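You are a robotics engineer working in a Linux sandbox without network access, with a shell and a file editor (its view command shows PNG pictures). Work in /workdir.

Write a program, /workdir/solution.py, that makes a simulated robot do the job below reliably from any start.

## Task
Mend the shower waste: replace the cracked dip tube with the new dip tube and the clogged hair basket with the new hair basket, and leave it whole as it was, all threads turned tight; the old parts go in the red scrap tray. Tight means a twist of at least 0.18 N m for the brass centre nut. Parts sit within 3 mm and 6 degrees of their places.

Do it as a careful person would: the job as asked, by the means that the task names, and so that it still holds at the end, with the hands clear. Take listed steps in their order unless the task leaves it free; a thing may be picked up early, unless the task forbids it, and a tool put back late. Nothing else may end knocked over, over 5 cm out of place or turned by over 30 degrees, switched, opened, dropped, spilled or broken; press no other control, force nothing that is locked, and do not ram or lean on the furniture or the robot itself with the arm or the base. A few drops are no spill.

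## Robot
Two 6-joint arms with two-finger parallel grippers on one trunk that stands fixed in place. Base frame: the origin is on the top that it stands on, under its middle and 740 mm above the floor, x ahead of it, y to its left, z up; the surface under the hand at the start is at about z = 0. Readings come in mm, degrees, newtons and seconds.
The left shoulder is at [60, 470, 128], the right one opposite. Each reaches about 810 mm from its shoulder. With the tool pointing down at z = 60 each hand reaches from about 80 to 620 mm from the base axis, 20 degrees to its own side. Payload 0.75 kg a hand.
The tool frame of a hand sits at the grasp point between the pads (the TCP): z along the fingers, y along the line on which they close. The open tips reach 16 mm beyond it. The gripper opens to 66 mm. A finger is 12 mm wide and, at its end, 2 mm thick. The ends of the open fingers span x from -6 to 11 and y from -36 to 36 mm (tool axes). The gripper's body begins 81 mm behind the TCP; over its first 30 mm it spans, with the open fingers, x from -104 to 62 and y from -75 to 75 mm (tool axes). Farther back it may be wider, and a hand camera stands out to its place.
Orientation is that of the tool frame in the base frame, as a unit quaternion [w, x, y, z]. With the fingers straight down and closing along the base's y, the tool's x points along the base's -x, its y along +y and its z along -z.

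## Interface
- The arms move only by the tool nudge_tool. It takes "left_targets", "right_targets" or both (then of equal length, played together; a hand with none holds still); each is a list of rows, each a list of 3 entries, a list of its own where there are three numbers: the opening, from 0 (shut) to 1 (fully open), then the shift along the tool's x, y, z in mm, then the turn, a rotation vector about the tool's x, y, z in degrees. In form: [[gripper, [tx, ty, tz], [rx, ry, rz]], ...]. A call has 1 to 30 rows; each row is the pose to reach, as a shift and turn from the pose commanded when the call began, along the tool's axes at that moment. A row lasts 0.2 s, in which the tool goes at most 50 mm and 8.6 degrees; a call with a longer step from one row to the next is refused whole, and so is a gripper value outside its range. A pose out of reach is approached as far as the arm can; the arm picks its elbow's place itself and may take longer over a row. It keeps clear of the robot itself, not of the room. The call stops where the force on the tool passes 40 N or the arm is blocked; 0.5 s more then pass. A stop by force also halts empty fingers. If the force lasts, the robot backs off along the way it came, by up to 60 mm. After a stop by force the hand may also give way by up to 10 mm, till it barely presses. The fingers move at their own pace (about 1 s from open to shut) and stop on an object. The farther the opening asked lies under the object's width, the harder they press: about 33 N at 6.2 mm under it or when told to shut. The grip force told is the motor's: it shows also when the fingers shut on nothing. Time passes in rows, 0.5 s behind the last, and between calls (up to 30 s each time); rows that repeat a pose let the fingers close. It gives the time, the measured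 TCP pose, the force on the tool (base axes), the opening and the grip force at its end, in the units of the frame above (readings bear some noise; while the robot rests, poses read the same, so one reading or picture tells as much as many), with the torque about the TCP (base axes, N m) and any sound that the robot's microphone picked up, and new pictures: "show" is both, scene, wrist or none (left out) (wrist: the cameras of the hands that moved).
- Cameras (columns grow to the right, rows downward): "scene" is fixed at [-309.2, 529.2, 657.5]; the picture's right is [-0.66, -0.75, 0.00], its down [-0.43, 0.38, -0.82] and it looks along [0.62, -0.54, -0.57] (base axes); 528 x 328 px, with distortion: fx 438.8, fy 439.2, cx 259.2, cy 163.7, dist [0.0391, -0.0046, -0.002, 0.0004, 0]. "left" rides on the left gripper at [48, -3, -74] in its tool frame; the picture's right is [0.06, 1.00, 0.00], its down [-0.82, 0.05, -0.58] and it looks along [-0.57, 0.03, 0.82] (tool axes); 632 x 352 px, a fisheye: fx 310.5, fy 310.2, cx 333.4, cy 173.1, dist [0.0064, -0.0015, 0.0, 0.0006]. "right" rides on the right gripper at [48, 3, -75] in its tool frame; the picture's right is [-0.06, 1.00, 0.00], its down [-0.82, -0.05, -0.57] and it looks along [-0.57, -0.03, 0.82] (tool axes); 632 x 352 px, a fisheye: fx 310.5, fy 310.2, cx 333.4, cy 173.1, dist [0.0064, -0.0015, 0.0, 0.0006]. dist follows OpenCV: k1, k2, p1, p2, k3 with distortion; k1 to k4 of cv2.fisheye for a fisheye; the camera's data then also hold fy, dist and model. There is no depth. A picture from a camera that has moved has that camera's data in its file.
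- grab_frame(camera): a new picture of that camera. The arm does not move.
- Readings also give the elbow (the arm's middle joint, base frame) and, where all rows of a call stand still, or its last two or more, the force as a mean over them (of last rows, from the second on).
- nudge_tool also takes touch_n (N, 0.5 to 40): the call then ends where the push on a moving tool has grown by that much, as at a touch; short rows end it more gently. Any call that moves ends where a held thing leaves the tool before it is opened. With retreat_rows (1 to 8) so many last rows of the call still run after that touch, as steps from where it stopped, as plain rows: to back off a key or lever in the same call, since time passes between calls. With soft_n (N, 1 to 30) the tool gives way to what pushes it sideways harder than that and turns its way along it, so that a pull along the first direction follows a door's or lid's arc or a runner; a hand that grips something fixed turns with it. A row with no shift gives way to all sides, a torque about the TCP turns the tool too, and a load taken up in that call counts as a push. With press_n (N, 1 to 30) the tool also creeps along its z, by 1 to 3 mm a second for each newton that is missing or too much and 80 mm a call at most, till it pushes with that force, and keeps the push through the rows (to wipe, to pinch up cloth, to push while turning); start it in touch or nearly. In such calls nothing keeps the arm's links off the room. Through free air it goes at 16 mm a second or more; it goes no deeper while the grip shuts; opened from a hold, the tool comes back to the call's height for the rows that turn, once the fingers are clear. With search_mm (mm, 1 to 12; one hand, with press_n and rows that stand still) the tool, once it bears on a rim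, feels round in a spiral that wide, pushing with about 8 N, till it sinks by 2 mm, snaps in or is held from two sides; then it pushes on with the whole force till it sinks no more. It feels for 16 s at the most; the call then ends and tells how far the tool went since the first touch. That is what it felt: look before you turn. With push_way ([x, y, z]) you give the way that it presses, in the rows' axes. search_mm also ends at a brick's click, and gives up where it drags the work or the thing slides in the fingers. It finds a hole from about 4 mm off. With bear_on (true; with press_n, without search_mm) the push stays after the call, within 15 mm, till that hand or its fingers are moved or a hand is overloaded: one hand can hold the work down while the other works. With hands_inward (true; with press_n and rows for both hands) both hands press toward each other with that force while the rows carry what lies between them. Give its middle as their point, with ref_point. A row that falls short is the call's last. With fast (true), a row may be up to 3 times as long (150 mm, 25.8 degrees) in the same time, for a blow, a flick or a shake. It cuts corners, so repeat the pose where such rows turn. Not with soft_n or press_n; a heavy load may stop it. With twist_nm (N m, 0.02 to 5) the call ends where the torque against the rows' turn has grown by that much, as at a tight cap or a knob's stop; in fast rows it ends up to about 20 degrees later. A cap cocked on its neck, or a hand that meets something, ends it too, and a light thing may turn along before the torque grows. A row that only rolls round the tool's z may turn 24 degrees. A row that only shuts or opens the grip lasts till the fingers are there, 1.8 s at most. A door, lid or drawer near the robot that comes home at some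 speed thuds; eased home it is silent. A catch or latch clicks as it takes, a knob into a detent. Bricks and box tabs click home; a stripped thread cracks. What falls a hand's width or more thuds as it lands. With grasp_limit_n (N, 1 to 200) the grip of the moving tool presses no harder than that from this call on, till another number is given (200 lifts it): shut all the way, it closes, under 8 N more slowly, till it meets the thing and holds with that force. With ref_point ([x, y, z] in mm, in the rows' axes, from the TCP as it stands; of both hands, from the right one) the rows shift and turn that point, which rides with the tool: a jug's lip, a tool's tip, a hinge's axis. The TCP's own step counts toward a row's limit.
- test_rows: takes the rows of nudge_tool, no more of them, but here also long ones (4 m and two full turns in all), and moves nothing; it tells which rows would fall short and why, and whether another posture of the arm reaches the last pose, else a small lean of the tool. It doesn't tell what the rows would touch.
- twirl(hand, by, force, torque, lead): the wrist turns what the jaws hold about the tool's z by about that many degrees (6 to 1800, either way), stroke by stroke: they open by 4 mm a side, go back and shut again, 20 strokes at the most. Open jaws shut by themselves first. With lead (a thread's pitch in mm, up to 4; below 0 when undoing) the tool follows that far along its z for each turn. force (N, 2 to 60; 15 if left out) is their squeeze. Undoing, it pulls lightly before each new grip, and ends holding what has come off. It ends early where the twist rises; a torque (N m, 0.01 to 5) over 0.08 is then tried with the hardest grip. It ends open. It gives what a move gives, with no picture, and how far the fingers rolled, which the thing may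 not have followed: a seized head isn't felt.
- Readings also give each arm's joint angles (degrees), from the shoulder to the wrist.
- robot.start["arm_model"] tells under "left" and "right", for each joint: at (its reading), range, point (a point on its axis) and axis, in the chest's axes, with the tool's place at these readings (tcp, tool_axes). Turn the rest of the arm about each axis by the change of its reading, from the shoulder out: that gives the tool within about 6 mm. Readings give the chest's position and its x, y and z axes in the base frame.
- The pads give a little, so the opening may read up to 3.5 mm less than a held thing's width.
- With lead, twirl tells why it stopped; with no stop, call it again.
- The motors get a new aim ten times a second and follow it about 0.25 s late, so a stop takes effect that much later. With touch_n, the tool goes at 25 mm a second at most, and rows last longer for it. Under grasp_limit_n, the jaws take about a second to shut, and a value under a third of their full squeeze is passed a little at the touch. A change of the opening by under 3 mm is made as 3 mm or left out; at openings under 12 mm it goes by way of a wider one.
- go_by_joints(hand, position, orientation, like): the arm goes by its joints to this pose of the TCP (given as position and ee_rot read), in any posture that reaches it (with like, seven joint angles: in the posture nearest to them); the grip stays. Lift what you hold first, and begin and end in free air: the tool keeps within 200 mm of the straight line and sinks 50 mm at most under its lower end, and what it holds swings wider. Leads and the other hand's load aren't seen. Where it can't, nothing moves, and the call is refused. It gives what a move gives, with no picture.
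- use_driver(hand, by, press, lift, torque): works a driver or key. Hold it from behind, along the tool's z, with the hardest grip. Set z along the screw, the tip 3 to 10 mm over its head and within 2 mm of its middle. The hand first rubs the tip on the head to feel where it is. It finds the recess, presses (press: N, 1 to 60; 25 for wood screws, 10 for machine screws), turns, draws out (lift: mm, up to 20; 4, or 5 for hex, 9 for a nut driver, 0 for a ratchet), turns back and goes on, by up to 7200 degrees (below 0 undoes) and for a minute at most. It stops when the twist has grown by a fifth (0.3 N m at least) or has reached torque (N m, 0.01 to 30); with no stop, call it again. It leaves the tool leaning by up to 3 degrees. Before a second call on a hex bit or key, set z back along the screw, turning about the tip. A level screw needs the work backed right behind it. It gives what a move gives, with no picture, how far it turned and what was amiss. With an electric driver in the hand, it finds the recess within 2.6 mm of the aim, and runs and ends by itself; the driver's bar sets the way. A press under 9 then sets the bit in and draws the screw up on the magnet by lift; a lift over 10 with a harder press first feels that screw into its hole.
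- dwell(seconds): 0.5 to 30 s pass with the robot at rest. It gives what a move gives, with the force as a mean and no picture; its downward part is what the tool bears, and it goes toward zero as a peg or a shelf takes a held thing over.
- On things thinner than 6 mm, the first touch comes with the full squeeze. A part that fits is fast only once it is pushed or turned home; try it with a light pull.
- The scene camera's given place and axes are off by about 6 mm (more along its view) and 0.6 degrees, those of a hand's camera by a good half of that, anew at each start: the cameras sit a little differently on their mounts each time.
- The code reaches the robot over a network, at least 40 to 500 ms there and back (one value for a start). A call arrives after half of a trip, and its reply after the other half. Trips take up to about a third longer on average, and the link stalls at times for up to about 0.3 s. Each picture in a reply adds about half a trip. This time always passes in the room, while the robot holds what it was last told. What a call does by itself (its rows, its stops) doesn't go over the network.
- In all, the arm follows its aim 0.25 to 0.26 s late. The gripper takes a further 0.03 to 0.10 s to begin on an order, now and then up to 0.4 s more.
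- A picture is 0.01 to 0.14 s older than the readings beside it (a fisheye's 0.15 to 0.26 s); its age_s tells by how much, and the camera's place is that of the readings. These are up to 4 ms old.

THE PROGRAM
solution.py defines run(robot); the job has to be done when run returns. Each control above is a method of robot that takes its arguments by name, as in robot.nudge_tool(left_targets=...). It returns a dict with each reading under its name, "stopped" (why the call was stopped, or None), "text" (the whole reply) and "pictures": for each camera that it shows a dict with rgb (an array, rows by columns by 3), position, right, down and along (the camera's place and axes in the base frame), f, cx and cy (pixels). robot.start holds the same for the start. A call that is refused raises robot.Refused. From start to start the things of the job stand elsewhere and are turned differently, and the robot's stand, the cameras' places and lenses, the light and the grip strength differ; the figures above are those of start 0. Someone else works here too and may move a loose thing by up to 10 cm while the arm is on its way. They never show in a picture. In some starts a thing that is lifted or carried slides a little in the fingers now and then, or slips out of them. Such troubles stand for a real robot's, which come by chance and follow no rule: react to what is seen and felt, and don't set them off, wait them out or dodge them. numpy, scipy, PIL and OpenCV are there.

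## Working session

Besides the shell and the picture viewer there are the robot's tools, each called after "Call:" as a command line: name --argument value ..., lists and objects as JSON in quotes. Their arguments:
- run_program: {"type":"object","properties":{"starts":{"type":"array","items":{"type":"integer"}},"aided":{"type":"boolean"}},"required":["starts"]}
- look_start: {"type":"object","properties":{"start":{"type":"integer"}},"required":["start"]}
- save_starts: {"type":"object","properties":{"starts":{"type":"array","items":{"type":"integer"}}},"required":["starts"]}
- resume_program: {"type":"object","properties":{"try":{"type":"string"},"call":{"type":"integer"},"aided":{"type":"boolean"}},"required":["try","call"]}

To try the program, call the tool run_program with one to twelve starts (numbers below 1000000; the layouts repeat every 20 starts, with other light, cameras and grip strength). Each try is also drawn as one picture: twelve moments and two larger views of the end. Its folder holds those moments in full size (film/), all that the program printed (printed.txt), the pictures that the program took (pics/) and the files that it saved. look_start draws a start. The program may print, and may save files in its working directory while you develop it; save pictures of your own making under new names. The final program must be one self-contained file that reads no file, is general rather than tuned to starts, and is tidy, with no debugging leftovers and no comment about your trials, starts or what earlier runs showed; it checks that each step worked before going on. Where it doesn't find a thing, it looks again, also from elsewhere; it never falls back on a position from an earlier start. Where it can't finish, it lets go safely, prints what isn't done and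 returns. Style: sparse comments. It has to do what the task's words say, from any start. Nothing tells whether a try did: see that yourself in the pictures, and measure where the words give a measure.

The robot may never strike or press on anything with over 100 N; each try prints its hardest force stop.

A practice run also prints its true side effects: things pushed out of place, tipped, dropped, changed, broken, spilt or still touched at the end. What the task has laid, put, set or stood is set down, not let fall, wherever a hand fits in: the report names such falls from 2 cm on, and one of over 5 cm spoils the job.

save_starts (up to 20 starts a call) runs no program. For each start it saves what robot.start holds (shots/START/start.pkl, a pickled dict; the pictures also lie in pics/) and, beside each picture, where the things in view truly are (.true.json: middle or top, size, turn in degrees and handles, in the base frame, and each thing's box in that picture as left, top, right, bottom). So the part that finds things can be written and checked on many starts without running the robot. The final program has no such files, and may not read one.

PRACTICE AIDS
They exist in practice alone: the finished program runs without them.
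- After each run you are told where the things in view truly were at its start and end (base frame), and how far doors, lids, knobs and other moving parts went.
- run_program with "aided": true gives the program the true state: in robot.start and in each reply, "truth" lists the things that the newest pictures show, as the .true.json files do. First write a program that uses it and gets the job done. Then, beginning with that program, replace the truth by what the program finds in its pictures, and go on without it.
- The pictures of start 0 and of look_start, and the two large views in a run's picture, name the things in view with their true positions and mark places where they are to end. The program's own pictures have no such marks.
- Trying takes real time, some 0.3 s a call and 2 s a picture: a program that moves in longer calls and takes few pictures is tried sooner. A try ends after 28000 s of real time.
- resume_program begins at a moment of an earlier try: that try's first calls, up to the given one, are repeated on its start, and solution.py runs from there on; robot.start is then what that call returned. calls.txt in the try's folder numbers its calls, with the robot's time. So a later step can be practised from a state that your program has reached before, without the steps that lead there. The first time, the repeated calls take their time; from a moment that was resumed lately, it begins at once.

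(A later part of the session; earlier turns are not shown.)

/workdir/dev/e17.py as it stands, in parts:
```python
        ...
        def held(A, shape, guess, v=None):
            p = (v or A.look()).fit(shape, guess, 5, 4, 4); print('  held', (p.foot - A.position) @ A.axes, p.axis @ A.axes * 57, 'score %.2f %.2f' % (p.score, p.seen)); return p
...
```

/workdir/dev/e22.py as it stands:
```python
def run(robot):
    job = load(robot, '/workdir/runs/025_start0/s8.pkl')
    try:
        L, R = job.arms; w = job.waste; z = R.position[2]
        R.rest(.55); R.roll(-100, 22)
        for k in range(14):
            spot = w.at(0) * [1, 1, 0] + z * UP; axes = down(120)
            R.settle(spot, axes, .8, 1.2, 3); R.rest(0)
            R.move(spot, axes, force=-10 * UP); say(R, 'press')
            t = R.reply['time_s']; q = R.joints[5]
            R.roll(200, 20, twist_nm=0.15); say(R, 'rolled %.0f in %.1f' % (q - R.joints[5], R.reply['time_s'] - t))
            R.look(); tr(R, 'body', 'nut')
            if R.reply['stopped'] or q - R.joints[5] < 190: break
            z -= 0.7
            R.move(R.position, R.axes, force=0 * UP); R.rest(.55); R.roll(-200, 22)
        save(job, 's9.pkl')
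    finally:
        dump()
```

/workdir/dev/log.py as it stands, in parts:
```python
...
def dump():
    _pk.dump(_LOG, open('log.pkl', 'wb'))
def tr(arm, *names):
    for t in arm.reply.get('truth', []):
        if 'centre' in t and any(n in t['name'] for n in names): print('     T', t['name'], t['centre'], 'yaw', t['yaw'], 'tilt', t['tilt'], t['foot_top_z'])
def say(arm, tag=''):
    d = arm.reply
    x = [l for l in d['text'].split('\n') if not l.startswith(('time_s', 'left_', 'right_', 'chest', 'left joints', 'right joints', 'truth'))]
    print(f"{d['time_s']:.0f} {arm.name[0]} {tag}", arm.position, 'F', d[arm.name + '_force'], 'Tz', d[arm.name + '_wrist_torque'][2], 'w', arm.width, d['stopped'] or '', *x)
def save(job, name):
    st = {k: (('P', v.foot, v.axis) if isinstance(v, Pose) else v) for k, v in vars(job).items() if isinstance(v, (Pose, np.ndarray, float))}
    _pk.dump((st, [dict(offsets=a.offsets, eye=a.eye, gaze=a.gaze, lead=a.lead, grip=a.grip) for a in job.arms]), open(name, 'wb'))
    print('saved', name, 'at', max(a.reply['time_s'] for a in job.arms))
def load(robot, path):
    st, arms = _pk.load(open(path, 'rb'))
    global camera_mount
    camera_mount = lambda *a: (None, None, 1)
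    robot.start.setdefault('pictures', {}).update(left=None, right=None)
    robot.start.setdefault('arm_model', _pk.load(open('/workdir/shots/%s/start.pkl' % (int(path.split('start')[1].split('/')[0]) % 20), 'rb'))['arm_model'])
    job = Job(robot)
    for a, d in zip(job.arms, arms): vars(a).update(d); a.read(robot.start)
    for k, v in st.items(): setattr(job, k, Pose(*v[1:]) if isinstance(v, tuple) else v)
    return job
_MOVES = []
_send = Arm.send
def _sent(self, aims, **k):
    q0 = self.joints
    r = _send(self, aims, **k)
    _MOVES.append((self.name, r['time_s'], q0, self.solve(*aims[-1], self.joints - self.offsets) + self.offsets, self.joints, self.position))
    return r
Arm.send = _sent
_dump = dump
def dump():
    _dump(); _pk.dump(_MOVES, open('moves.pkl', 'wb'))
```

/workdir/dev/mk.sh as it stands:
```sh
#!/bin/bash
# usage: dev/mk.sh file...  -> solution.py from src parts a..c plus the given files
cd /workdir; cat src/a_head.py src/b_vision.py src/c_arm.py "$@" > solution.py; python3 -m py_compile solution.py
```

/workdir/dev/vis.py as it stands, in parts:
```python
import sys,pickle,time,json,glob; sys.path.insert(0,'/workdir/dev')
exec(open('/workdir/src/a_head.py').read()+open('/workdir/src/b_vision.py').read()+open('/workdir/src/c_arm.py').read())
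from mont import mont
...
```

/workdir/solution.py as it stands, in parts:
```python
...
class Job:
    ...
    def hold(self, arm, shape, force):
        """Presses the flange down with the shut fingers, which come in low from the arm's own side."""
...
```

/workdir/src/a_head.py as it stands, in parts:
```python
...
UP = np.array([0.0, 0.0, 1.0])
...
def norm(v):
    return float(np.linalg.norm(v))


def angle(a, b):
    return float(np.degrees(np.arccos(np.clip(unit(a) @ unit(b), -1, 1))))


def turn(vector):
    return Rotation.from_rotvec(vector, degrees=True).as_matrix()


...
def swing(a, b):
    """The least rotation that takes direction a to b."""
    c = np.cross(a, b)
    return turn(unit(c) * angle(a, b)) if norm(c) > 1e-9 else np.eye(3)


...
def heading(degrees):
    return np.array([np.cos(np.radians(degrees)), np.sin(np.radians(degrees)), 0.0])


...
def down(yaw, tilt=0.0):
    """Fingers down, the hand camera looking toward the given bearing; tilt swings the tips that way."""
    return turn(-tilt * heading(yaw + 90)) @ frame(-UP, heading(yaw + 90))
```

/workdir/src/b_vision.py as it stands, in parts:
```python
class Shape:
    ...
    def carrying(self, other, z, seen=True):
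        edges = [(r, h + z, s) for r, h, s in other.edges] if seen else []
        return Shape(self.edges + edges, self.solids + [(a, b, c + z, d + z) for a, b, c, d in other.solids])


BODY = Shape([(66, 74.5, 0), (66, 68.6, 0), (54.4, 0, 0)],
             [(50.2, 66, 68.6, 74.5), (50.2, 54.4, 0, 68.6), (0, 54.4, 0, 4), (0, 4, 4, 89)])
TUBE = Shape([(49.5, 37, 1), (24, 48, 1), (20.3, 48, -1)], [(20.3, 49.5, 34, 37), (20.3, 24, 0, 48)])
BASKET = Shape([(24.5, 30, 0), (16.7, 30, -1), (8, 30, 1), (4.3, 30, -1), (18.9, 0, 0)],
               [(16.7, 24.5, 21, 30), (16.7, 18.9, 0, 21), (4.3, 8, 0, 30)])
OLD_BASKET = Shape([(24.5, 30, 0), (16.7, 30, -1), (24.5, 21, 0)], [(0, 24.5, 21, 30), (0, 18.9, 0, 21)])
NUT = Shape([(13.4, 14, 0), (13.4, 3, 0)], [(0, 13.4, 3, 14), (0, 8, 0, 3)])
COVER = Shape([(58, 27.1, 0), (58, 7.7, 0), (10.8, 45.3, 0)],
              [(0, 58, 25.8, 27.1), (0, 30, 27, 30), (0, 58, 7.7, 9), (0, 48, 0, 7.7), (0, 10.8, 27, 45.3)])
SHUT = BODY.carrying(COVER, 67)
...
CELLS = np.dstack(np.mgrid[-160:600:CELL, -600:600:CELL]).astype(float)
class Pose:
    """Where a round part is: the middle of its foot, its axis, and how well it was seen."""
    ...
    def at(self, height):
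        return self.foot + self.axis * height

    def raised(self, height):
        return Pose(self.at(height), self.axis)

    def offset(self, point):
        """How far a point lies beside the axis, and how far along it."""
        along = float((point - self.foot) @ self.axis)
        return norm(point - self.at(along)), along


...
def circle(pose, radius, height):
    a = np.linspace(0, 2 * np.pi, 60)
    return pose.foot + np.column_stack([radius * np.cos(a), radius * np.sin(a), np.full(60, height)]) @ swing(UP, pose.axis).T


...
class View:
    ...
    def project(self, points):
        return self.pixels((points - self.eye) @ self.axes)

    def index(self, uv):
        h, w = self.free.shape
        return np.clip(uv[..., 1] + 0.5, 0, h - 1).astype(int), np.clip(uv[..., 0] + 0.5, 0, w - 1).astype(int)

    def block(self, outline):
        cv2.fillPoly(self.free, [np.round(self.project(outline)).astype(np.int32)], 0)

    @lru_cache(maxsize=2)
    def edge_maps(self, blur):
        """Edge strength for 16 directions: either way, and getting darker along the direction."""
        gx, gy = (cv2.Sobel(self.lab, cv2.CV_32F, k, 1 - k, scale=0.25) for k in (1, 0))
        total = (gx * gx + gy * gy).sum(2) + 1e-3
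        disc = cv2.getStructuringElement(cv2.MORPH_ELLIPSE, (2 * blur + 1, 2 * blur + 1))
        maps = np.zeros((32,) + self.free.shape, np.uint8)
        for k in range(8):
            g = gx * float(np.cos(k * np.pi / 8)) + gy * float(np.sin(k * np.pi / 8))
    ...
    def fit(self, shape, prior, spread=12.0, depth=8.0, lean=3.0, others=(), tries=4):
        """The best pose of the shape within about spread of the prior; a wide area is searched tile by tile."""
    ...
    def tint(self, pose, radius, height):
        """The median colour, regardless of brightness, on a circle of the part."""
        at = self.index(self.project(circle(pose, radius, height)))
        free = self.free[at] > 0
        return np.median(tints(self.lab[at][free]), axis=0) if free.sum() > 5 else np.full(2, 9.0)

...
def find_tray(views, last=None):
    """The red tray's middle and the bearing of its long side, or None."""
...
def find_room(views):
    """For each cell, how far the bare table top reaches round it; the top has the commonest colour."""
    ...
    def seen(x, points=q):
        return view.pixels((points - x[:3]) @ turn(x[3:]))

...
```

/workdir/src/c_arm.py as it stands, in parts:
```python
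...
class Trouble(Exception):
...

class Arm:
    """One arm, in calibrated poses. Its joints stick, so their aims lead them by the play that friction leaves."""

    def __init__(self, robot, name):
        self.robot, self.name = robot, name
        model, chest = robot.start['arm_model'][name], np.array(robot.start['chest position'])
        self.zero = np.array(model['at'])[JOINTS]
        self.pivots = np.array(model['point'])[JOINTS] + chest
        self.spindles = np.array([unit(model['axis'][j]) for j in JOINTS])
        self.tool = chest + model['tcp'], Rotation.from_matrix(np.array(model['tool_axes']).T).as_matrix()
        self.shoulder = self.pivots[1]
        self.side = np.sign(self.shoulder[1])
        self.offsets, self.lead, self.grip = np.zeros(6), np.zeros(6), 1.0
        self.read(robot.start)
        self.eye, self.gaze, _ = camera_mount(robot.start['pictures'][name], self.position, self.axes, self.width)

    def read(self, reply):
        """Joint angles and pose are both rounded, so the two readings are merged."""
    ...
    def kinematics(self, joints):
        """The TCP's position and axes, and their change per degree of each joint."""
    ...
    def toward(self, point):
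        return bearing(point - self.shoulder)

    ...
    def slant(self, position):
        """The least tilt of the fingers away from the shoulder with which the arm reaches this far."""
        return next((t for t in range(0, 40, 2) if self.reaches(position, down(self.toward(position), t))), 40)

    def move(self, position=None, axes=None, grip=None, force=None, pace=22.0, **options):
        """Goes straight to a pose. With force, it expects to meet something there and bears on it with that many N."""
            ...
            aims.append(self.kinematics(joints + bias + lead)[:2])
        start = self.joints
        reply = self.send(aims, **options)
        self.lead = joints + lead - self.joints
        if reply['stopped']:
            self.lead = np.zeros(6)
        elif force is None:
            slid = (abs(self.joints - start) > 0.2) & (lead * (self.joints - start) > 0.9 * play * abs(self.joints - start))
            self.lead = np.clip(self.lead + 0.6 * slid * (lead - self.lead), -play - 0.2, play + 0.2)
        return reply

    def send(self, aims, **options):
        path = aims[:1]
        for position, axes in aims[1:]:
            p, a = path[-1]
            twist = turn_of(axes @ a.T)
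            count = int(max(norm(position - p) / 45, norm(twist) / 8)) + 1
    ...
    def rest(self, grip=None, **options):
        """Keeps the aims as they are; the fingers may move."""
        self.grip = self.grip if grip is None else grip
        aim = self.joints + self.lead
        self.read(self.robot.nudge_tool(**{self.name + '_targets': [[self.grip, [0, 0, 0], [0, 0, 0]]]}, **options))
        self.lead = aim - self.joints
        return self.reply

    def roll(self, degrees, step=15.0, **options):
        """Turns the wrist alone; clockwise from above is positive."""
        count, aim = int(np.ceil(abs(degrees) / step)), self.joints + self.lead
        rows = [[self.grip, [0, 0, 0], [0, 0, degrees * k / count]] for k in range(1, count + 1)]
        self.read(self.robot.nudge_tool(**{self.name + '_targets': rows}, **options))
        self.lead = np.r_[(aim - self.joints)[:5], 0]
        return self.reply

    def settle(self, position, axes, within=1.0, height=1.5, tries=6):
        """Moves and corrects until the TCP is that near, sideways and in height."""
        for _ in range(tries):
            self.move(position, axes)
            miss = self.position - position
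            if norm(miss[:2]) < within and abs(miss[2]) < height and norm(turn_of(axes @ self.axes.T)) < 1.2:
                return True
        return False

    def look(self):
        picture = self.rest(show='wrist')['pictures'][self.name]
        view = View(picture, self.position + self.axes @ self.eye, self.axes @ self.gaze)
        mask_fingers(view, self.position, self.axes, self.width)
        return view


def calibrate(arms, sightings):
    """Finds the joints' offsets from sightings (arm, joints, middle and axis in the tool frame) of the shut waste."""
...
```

View /tmp/m.png

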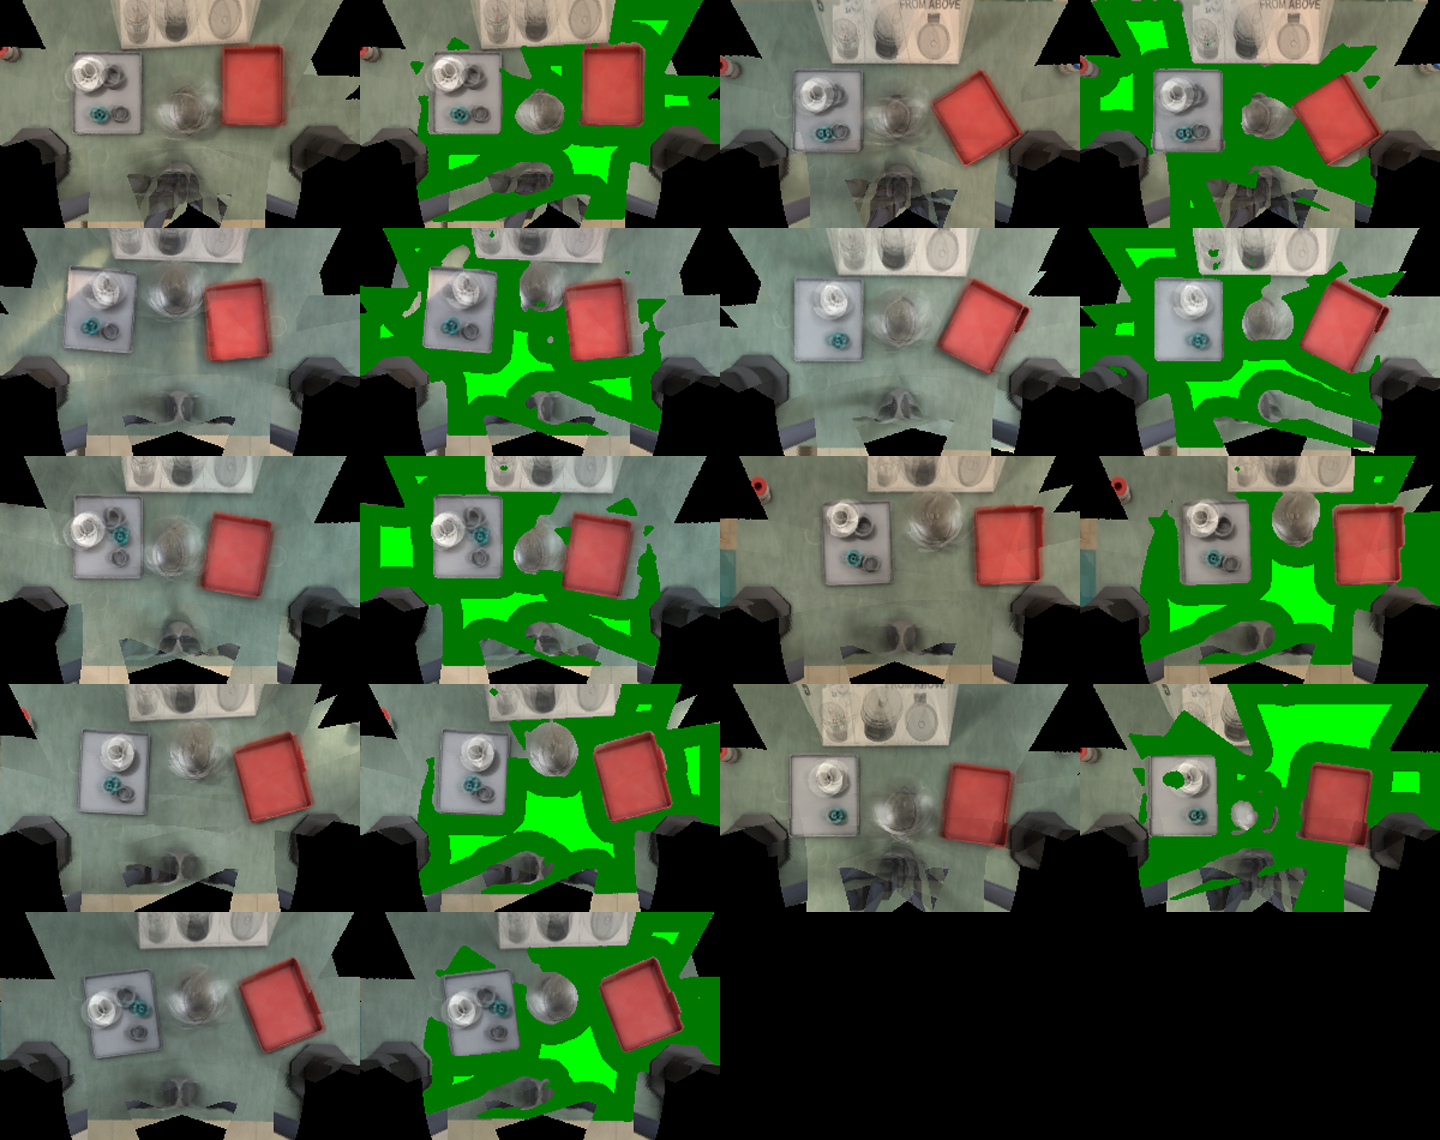

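```bash
cd /workdir && python3 - <<'EOF'
s=open('src/c_arm.py').read()
old=s[s.index("    def roll(self"):s.index("    def settle(")]
new='''    def roll(self, degrees, grip=None, step=20.0, **options):
        """Turns the wrist alone, once the fingers have moved; clockwise from above is positive."""
        count, aim = int(np.ceil(abs(degrees) / step)), self.joints + self.lead
        self.grip = self.grip if grip is None else grip
        rows = [[self.grip, [0, 0, 0], [0, 0, degrees * k / count]] for k in range(grip is None, count + 1)]
        self.read(self.robot.nudge_tool(**{self.name + '_targets': rows}, **options))
        self.lead = np.r_[(aim - self.joints)[:5], 0] * (not self.reply['stopped'])
        return self.reply

'''
s=s.replace(old,new)
s=s.replace('''class Arm:''','''class Lost(Exception):
    """The part is not in the fingers."""


class Arm:''')
s=s.replace("        self.read(robot.start)\n        self.eye","        self.load = self.hold = None\n        self.read(robot.start)\n        self.eye")
s=s.replace('''            self.lead = np.clip(self.lead + 0.6 * slid * (lead - self.lead), -play - 0.2, play + 0.2)
''','''            self.lead = np.clip(self.lead + 0.6 * slid * (lead - self.lead), -play - 0.2, play + 0.2)
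        if self.load:
            if reply['stopped']:
                self.rest()
            if self.width < self.load.width - 8:
                self.load.pose, self.load = self.held(), None
                raise Lost()
''')
s=s.replace('''    def look(self):''','''    def held(self):
        return Pose(self.position + self.axes @ self.hold.foot, self.axes @ self.hold.axis)

    def keep(self, pose):
        self.hold = Pose((pose.foot - self.position) @ self.axes, pose.axis @ self.axes)

    def placing(self, foot, yaw):
        """The tool's pose that has the held part stand upright there."""
        axes = down(yaw, np.degrees(np.arctan2(-self.hold.axis[0], -self.hold.axis[2])))
        axes = swing(axes @ self.hold.axis, UP) @ axes
        return foot - axes @ self.hold.foot, axes

    def look(self):''')
open('src/c_arm.py','w').write(s)
EOF
cat > src/d_job.py <<'EOF'


class Thing:
    """Something round to look for; its tint shows on the ring (radius, height)."""

    def __init__(self, name, shape, ring=None, tint=None):
        self.name, self.shape, self.ring, self.tint = name, shape, ring, tint
        self.pose = None

    def seen_in(self, view, prior, spread, depth=5.0, lean=3.0, others=(), least=0.4):
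        pose = view.fit(self.shape, prior, spread, depth, lean, others)
        if pose.score * min(1, pose.seen / 0.3) < least or angle(pose.axis, prior.axis) > 15:
            return None
        if self.tint and norm(view.tint(pose, *self.ring) - self.tint) > 0.22:
            return None
        return pose


class Part(Thing):
    """Heights of its foot in the waste: seat when home, entry when it first meets it.
    The fingertips go down to tips above its foot and shut to width."""

    def __init__(self, name, shape, seat, entry, tips, width, ring=None, tint=None):
        super().__init__(name, shape, ring, tint)
        self.seat, self.entry, self.tips, self.width = seat, entry, tips, width

    def grasp(self, pose, yaw, tilt):
        axes = swing(UP, pose.axis) @ down(yaw, tilt)
        t = np.radians(tilt)
        pad = np.array([0.3 if self.width < 30 else 2.5, 0, 11])
        return pose.at(self.tips + 6.1 * np.sin(t) + 5.6 * np.cos(t)) - axes @ pad, axes


SURVEY = [(250, 110, 0), (140, 130, 0), (170, 280, 0), (70, 290, -85)]
TIP = np.array([3.4, 0.0, 16.6])
CLEAR = 118.0  # height above everything on the table
STROKE, LOOSE = 200.0, 84.0  # degrees of one turn of the wrist; the nut's height at the thread's start
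AJAR = 0.58
FEEL = [np.zeros(3)] * 3 + [r * heading(a) for r in (1.2, 2.2) for a in (0, 180, 90, 270)]


class Job:
    def __init__(self, robot):
        self.arms = self.left, self.right = Arm(robot, 'left'), Arm(robot, 'right')
        self.cover = Part('cover', COVER, 67, 74.5, 34, 22.6)
        self.nut = Part('nut', NUT, 76, 89, 2.5, 25.5, (9, 14), (0.12, 0.62))
        self.old_basket = Part('clogged basket', OLD_BASKET, 45, 89, 22, 47.5, (20.5, 30), (0.1, 0.32))
        self.old_tube = Part('cracked tube', TUBE, 18, 40.5, 38.5, 47.5, (37, 37), (0.05, 0.35))
        self.new_tube = Part('new tube', TUBE, 18, 40.5, 38.5, 47.5, (37, 37), (0.0, 0.04))
        self.new_basket = Part('new basket', BASKET, 45, 89, 22, 47, (20.5, 30), (-0.3, -0.1))
        self.waste = Thing('waste', SHUT)
        self.stack = [self.old_tube, self.old_basket, self.nut, self.cover]
        self.tray = self.room = self.worker = self.helper = None

    def restack(self, stack):
        self.stack, self.waste.shape = stack, BODY
        for part in stack:
            self.waste.shape = self.waste.shape.carrying(part.shape, part.seat, part is self.cover)

    # ---- getting about and looking

    def travel(self, arm, position, axes, grip=None):
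        """Goes to a pose by way of a safe height."""
        height = CLEAR + (norm(arm.hold.foot) - 12 if arm.load else 22)
        if norm((position - arm.position)[:2]) > 30 or angle(arm.axes[:, 0], axes[:, 0]) > 30:
            if arm.position[2] < height - 8:
                arm.move(np.r_[arm.position[:2], height])
            if position[2] < height - 8:
                arm.move(np.r_[position[:2], height], axes, grip)
        arm.move(position, axes, grip)
        if norm(arm.position - position) > 12:
            arm.move(position, axes)
        if norm(arm.position - position) > 20:
            raise Trouble(f'the {arm.name} hand did not get to {position.round()}')

    def withdraw(self, arm):
        self.travel(arm, np.array([150, 320 * arm.side, 220]), down(-40 * arm.side), 1.0)

    def peek(self, arm, point, yaw, gap=45.0):
        """A picture with the point between the open fingers, gap ahead of them."""
        tilt = arm.slant(point + gap * UP - 20 * heading(arm.toward(point)))
        axes = down(arm.toward(point), tilt) if tilt > 12 else turn(-tilt * heading(arm.toward(point) + 90)) @ down(yaw)
        self.travel(arm, point + axes @ [gap / 3, 0, -gap], axes, 1.0)
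        return arm.look()

    def search(self, arm, thing):
        """Looks for a thing from high up, at several places round where it last was."""
        floor = Pose(np.r_[thing.pose.foot[:2], 2])
        way = arm.toward(floor.foot)
        for shift in (0 * UP, 80 * heading(way + 180), 90 * heading(way + 90), 90 * heading(way - 90)):
            point = floor.at(60) + shift
            point[0] = max(point[0], 150 - abs(point[1]) / 1.2)
            pose = thing.seen_in(self.peek(arm, point, way, 170), floor, 170, 8, 4, least=0.5)
            if pose:
                return pose
        raise Trouble(f'the {thing.name} was not found')

    def find(self, arm, thing, yaw):
        """Brings the hand over a thing and measures where it is."""
        for _ in range(4):
            view = self.peek(arm, thing.pose.at(thing.shape.height), yaw)
            flat = thing in (self.waste, self.nut, self.cover)
            pose = thing.seen_in(view, Pose(thing.pose.foot), 25, 3, 0.5 if flat else 3)
            near = pose and norm(pose.foot - thing.pose.foot) < 18
            thing.pose = pose or self.search(arm, thing)
            if near:
                return view
        raise Trouble(f'the {thing.name} was not seen clearly')

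    def seated(self, view, part, height):
        """The part's height in the waste, if it stands there upright at about this height."""
        waste = self.waste.pose
        pose = part.seen_in(view, waste.raised(height), 4, 8, 4, [(BODY, waste)], 0.3)
        if pose and waste.offset(pose.at(part.shape.height))[0] < 2.5 and angle(pose.axis, waste.axis) < 5:
            return waste.offset(pose.foot)[1]
        return None

    def survey(self):
        shots = []
        for arm in self.arms:
            for x, y, yaw in SURVEY:
                arm.move([x, y * arm.side, 250], down(yaw * arm.side))
                shots.append((arm, arm.look(), arm.joints))
        fits = [view.fit(SHUT, Pose([260, -20, 0]), 170, 15, 4) for _, view, _ in shots[0:2] + shots[4:6]]
        waste = max(fits, key=lambda p: p.score * min(1, p.seen / 0.7))
        for arm in self.arms:
            way = arm.toward(waste.foot)
            for swivel, least in ((0, 0), (-0.8 * way, 0), (0, 25)):
                tilt = max(least, arm.slant(waste.at(165) - 50 * heading(way)))
                axes = down(way, tilt) @ turn([0, 0, -swivel])
                arm.move(waste.at(100) + axes @ [35, 0, -75], axes)
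                shots.append((arm, arm.look(), arm.joints))
            self.withdraw(arm)
        sightings = []
        for arm, view, joints in shots:
            pose, (position, axes, _) = view.fit(SHUT, waste, 28, 15, 4), arm.kinematics(joints)
            if pose.score > 0.4 and pose.seen > 0.55:
                sightings.append((arm, joints, (pose.at(90) - position) @ axes, pose.axis @ axes))
        self.waste.pose = calibrate(self.arms, sightings)
        for arm, view, joints in shots:
            position, axes, _ = arm.kinematics(joints + arm.offsets)
            view.eye, view.axes = position + axes @ arm.eye, axes @ arm.gaze
        views = [view for _, view, _ in shots]
        self.tray = find_tray(views[4:8])
        for part in (self.new_tube, self.new_basket):
            poses = [part.seen_in(view, Pose([280, 230, 5]), 170, least=0.5) for view in views[:3]]
            part.pose = max(filter(None, poses), key=lambda p: p.score * p.seen, default=Pose([280, 230, 5]))
        self.worker, self.helper = sorted(self.arms, key=lambda arm: norm(self.waste.pose.foot - arm.shoulder))
        views = []
        for x in (100, -20):
            self.worker.move([x, 235 * self.worker.side, 250], down(0))
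            views.append(self.worker.look())
        self.room = find_room(views)

    # ---- handling

    def take(self, arm, part, yaw, tilt=0.0):
        """Shuts the fingers on a part that was just seen."""
        for _ in range(3):
            position, axes = part.grasp(part.pose, yaw, tilt)
            self.travel(arm, position + max(24, part.shape.height - part.tips + 12) * UP, axes, min(1.0, (part.width + 22) / 66))
            arm.settle(position + 14 * UP, axes, 1.5, 4, 2)
            arm.settle(position, axes, 1.0, 1.2, 4)
            pose = part.seen_in(arm.look(), part.pose, 6, 2, 1.5, least=0.3)
            if pose is None:
                break
            part.pose = Pose(pose.foot, part.pose.axis)
            miss = part.grasp(part.pose, yaw, tilt)[0] - arm.position
            if norm(miss[:2]) < 2.5 and abs(miss[2]) < 2.5:
                arm.keep(part.pose)
                arm.hold.foot[1] = 0
                arm.rest(0.0)
                if abs(arm.width - part.width) < 4:
                    arm.load = part
                    return
                break
        self.release(arm, part)
        raise Lost()

    def release(self, arm, part):
        arm.load = None
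        arm.move(force=0 * UP)
        arm.rest(min(1.0, (part.width + 14) / 66))
        arm.move(arm.position + 35 * UP)

    def check_load(self, arm):
        """Measures how the part lies in the fingers."""
        view = arm.look()
        pose = arm.load.seen_in(view, arm.held(), 5, 4, 3, least=0.3) or arm.load.seen_in(view, arm.held(), 15, 15, 15, least=0.35)
        if pose:
            arm.keep(pose)
        return view

    def see_waste(self, arm, depth=2.0):
        """Measures the held part and the waste under it in one picture."""
        view = self.check_load(arm)
        return self.waste.seen_in(view, self.waste.pose, 10, depth, 0.5 if depth < 4 else 4, [(arm.load.shape, arm.held())])

    def lift_out(self, arm, part):
        """Draws the held part out of the waste; False if the waste comes along."""
        position, axes = arm.position, arm.axes
        arm.move(position + 10 * UP, axes)
        waste = self.see_waste(arm, 10)
        if waste and waste.foot[2] > self.waste.pose.foot[2] + 4:
            arm.move(position, axes, force=-2 * UP)
            return False
        for height in range(25, int(part.entry - part.seat) + 30, 20):
            arm.move(position + height * UP, axes)
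        return True

    def set_down(self, arm, foot, yaw):
        """Stands the held part there; False if it meets something on the way down."""
        part = arm.load
        self.travel(arm, *arm.placing(foot + 60 * UP, yaw))
        self.check_load(arm)
        for height in (30, 8):
            arm.move(*arm.placing(foot + height * UP, yaw), touch_n=12 if height < 10 else 16)
            if arm.held().foot[2] > foot[2] + height + 6:
                arm.move(*arm.placing(foot + 80 * UP, yaw))
                return False
        arm.move(*arm.placing(foot, yaw), force=-3 * UP)
        part.pose = Pose(np.r_[arm.held().foot[:2], foot[2]])
        self.release(arm, part)
        return True

    def park(self, arm, yaw):
        """Stands the held part on the bare table between the arm's foot and the post."""
        need = arm.load.shape.radius + 25
        for _ in range(4):
            cost = np.linalg.norm(CELLS - [80, 200 * arm.side], axis=2) + 20 * np.maximum(0, max(need, 55) - self.room)
            spot = CELLS.reshape(-1, 2)[np.where(np.linalg.norm(CELLS, axis=2) > 165, cost, np.inf).argmin()]
            self.room = np.minimum(self.room, np.linalg.norm(CELLS - spot, axis=2) - need + 20)
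            if self.set_down(arm, np.r_[spot, 0], yaw):
                return
        raise Trouble(f'there is no room for the {arm.load.name}')

    def insert(self, arm, part, yaw, push):
        """Sets the held part into the waste; where it lands on the rim, it is lifted and tried again."""
        above = part.entry + (8 if part is self.cover else 14)
        self.travel(arm, *arm.placing(self.waste.pose.at(CLEAR - 8), yaw))
        self.travel(arm, *arm.placing(self.waste.pose.at(max(above, 68)), yaw))
        for shift in FEEL:
            for height in (part.entry + 4, None):
                waste = self.see_waste(arm)
                if waste is None:
                    raise Trouble('the waste was not seen')
                self.waste.pose = waste = Pose(waste.foot)
                if height or norm((arm.held().foot - waste.foot - shift)[:2]) > 0.9:
                    arm.settle(*arm.placing(waste.at(part.entry + 4) + shift, yaw), 0.6, 1.5, 4)
            goal = max(part.entry - 7, part.seat)
            arm.move(*arm.placing(waste.at(goal) + shift, yaw))
            if waste.offset(arm.held().foot)[1] < part.entry - 2.8:
                return
            arm.move(*arm.placing(waste.at(part.entry + 7) + shift, yaw))
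        raise Trouble(f'the {part.name} did not go in')

    def press_home(self, arm, part, height, yaw, forces):
        waste = self.waste.pose
        for step in np.arange(waste.offset(arm.held().foot)[1] - 15, height + 4, -15):
            arm.move(*arm.placing(waste.at(step), yaw))
        for force in forces:
            arm.move(*arm.placing(waste.at(height), yaw), force=-force * UP)
            if waste.offset(arm.held().foot)[1] < height + 1.5:
                break

    # ---- the steps

    def hold_down(self, arm, force):
        """Presses on the flange with the shut fingers, which come in low from the arm's own side."""
        way = arm.toward(self.waste.pose.foot)
        axes = down(way, 55) @ turn([0, 0, -90 * arm.side])
        spot = self.waste.pose.at(76) - 61.5 * heading(way)
        if angle(arm.axes[:, 2], -UP) < 40:
            arm.move(spot - 130 * heading(way) + 130 * UP, down(way + 90 * arm.side), grip=1.0)
        arm.move(spot + 25 * UP - 50 * axes[:, 2], axes, grip=1.0)
        pose = self.waste.seen_in(arm.look(), self.waste.pose, 14, 6, 1.5, least=0.3)
        if pose is None:
            return None
        spot = pose.at(76) - 61.5 * heading(way) - axes @ TIP
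        arm.rest(0.0)
        arm.settle(spot + 6 * UP, axes, height=2.5)
        for share in (0.3, 1.0):
            arm.move(spot, axes, force=-share * force * UP)
        return (spot, axes) if arm.position[2] > spot[2] - 4 else None

    def let_up(self, arm):
        way = arm.toward(self.waste.pose.foot)
        arm.move(arm.position + 8 * UP - 45 * arm.axes[:, 2])
        arm.move(self.waste.pose.at(206) - 190 * heading(way), down(way + 90 * arm.side), grip=1.0)
        self.withdraw(arm)

    def cover_yaw(self):
        """The fingers close in line with the helper's, so that the waste cannot tip toward them."""
        return self.helper.toward(self.waste.pose.foot) + 70 * self.helper.side

    def open_cover(self):
        arm, part, yaw = self.worker, self.cover, self.cover_yaw()
        self.find(arm, self.waste, yaw)
        arm.move(arm.position + 30 * UP - 30 * heading(arm.toward(arm.position)))
        pressing = self.hold_down(self.helper, 10)
        self.find(arm, self.waste, yaw)
        part.pose = self.waste.pose.raised(part.seat)
        self.take(arm, part, yaw)
        position, axes = arm.position, arm.axes
        for force in range(4, 36, 4):
            if force > 16:
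                self.helper.move(*pressing, force=(6 - force) * UP)
            if 'pop' in arm.move(position, axes, force=force * UP)['text'] or arm.position[2] > position[2] + 9:
                break
        self.restack(self.stack[:3])
        arm.move(position + 32 * UP, axes)
        self.let_up(self.helper)
        self.park(arm, yaw)

    def over_nut(self, arm, height, yaw):
        """The TCP's place for turning the nut."""
        return self.nut.grasp(self.waste.pose.raised(height), yaw, 0)

    def undo_nut(self):
        arm, part = self.worker, self.nut
        yaw = 0.35 * arm.toward(self.waste.pose.foot)
        height = self.seated(self.find(arm, self.waste, yaw), part, part.seat)
        print('nut at', height)
        self.travel(arm, *self.over_nut(arm, part.seat + 20, yaw - STROKE / 2), AJAR)
        for stroke in range(24):
            position, axes = self.over_nut(arm, min(LOOSE, part.seat + 0.7 * stroke), yaw - STROKE / 2)
            if stroke % 3 == 0:
                self.waste.pose = Pose((self.waste.seen_in(arm.look(), self.waste.pose, 6, 2, 0.5) or self.waste.pose).foot)
            if stroke == 0 or norm(arm.position - position) > 2:
                arm.settle(position, axes, 1.0, 1.2, 4)
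            if stroke == 0:
                arm.rest(0.0)
                arm.move(position, axes, force=-15 * UP)
                arm.roll(-40, step=5)
                arm.move(force=0 * UP)
                arm.roll(40 - STROKE)
            else:
                arm.roll(-STROKE, 0.0)
            if stroke >= 12 and stroke % 3 == 0:
                arm.load = part
                arm.keep(self.waste.pose.raised(LOOSE))
                if self.lift_out(arm, part):
                    self.restack(self.stack[:2])
                    return self.park(arm, yaw)
                arm.load = None
                arm.move(force=0 * UP)
            arm.roll(STROKE, AJAR)
        raise Trouble('the nut did not come off')

    def scrap(self, part, along):
        arm = self.right
        yaw = arm.toward(self.waste.pose.foot)
        self.find(arm, self.waste, yaw)
        part.pose = self.waste.pose.raised(part.seat)
        self.take(arm, part, yaw, arm.slant(self.waste.pose.at(CLEAR + 40)))
        if not self.lift_out(arm, part):
            raise Trouble(f'the {part.name} is stuck')
        self.restack(self.stack[:-1])
        for _ in range(5):
            spot = self.tray[0] + along * heading(self.tray[1] + 90)
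            yaw = arm.toward(spot)
            self.travel(arm, *arm.placing(spot + CLEAR * UP - 40 * heading(yaw), yaw))
            view = self.check_load(arm)
            view.hide(part.shape, arm.held())
            self.tray = find_tray([view], self.tray)
            better = self.tray[0] + along * heading(self.tray[1] + 90)
            if norm(better - spot) < 25 and self.set_down(arm, better, yaw):
                return
        raise Trouble('no place in the tray')

    def fit_spare(self, part):
        arm = self.left
        yaw = arm.toward(part.pose.foot)
        self.find(arm, part, yaw)
        self.take(arm, part, yaw, arm.slant(self.waste.pose.at(CLEAR + 40)))
        arm.move(arm.position + 45 * UP)
        yaw = arm.toward(self.waste.pose.foot)
        self.insert(arm, part, yaw, 4)
        self.press_home(arm, part, part.seat, yaw, (3, 8, 14))
        self.release(arm, part)
        self.restack(self.stack + [part])
        print(part.name, 'seated', self.seated(self.find(arm, self.waste, yaw), part, part.seat))

    def do_up_nut(self):
        arm, part = self.worker, self.nut
        yaw = 0.35 * arm.toward(self.waste.pose.foot)
        self.find(arm, part, yaw)
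        self.take(arm, part, yaw)
        self.insert(arm, part, yaw, 3)
        self.press_home(arm, part, LOOSE, yaw, (3,))
        arm.load = None
        self.restack(self.stack + [part])
        arm.roll(STROKE / 2)
        for stroke in range(20):
            arm.move(force=0 * UP)
            arm.roll(-STROKE, AJAR)
            view = arm.look()
            self.waste.pose = Pose((self.waste.seen_in(view, self.waste.pose, 6, 2, 0.5) or self.waste.pose).foot)
            height = self.seated(view, part, LOOSE - 0.7 * stroke)
            print('nut at', height); tr(arm, 'nut', 'body')
            position, axes = self.over_nut(arm, max(part.seat, LOOSE - 0.7 * stroke), yaw + STROKE / 2)
            if norm(arm.position - position) > 1.5:
                arm.settle(position, axes, 1.0, 1.2, 4)
            arm.rest(0.0)
            arm.move(force=-10 * UP)
            q = arm.joints[5]
            arm.roll(STROKE, twist_nm=0.15); say(arm, 'rolled %.0f' % (q - arm.joints[5]))
            if arm.reply['stopped']:
                break
        save(self, 's9.pkl')


def run(robot):
    job = Job(robot)
    try:
        job.survey()
        job.open_cover()
        job.undo_nut()
        if job.worker is job.left: job.withdraw(job.left)
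        job.scrap(job.old_basket, -55)
        job.scrap(job.old_tube, 45)
        job.withdraw(job.right)
        job.fit_spare(job.new_tube)
        job.fit_spare(job.new_basket)
        if job.worker is job.right: job.withdraw(job.left)
        job.do_up_nut()
    finally:
        dump()
EOF
python3 - <<'EOF'
s=open('/workdir/src/b_vision.py').read()
s=s.replace('''    @lru_cache''','''    def hide(self, shape, pose):
        rims = np.vstack([circle(pose, r + 2, z) for _, r, *heights in shape.solids for z in heights])
        cv2.fillConvexPoly(self.free, cv2.convexHull(np.round(self.project(rims)).astype(np.int32)), 0)

    @lru_cache''')
open('/workdir/src/b_vision.py','w').write(s)
s=open('/workdir/src/d_job.py').read()
s=s.replace("heading(self.tray[1] + 90)","heading(self.tray[1])")
open('/workdir/src/d_job.py','w').write(s)
s=open('/workdir/dev/log.py').read()
a=s.index('def save('); b=s.index('_MOVES = []')
s=s[:a]+'''def save(job, name):
    def plain(x):
        if isinstance(x, Pose): return ('Pose', x.foot, x.axis)
        if isinstance(x, (Thing, Arm)): return ('ref', next(k for k, v in vars(job).items() if v is x))
        if isinstance(x, list): return [plain(y) for y in x]
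        return x
    st = {k: plain(getattr(job, k)) for k in ('stack', 'tray', 'room', 'worker', 'helper')}
    for k, v in vars(job).items():
        if isinstance(v, Thing): st[k + '.pose'] = plain(v.pose)
    for k in ('left', 'right'):
        for a in ('offsets', 'eye', 'gaze', 'lead', 'grip', 'load', 'hold'): st[k + '.' + a] = plain(getattr(getattr(job, k), a))
    _pk.dump((st, job.left.robot.start['arm_model']), open(name, 'wb'))
    print('saved', name, 'at', max(a.reply['time_s'] for a in job.arms), 'call', _CALLS[0])
def load(robot, path):
    st, model = _pk.load(open(path, 'rb'))
    global camera_mount
    camera_mount = lambda *a: (None, None, 1)
    robot.start.setdefault('pictures', {}).update(left=None, right=None)
    robot.start['arm_model'] = model
    job = Job(robot)
    def rich(x):
        if isinstance(x, tuple) and isinstance(x[0], str): return Pose(*x[1:]) if x[0] == 'Pose' else getattr(job, x[1])
        return [rich(y) for y in x] if isinstance(x, list) else x
    for k, v in st.items():
        o, _, a = k.rpartition('.'); setattr(getattr(job, o) if o else job, a, rich(v))
    for a in job.arms: a.read(robot.start)
    job.restack(job.stack)
    return job
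_CALLS = [-2]
_read = Arm.read
_LAST = [None]
def _counted(self, reply):
    if reply is not _LAST[0] and reply['time_s'] > 0 and reply is not getattr(self, 'reply', None):
        _CALLS[0] = max(_CALLS[0], 0) + 1
        x = [l for l in reply['text'].split('\\n') if not l.startswith(('time_s', 'left_', 'right_', 'chest', 'left joints', 'right joints', 'truth')) and l.strip()]
        if x: print('  !', _CALLS[0], reply['time_s'], self.name, ' | '.join(x)[:200])
    _LAST[0] = reply
    return _read(self, reply)
Arm.read = _counted
def _trace(cls, name):
    f = getattr(cls, name)
    def g(self, *a, **k):
        tag = ' '.join(getattr(x, 'name', '') for x in a if hasattr(x, 'name'))
        print('%d t%.0f %s %s' % (_CALLS[0], _LAST[0]['time_s'], name, tag))
        return f(self, *a, **k)
    setattr(cls, name, g)
for _n in 'search take park insert hold_down open_cover undo_nut scrap fit_spare do_up_nut close_cover'.split():
    if hasattr(Job, _n): _trace(Job, _n)
'''+s[b:]
open('/workdir/dev/log.py','w').write(s)
EOF
cd /workdir; dev/mk.sh src/d_job.py dev/log.py; python3 - <<'EOF'
exec(open('/workdir/dev/vis.py').read())
a=down(30,20); h=Pose([0,0,0],UP@a); print(h.axis, np.degrees(np.arctan2(-h.axis[0],-h.axis[2])))
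EOF
```

```text
[-0.34  0.   -0.94] 20.000000000000004
```

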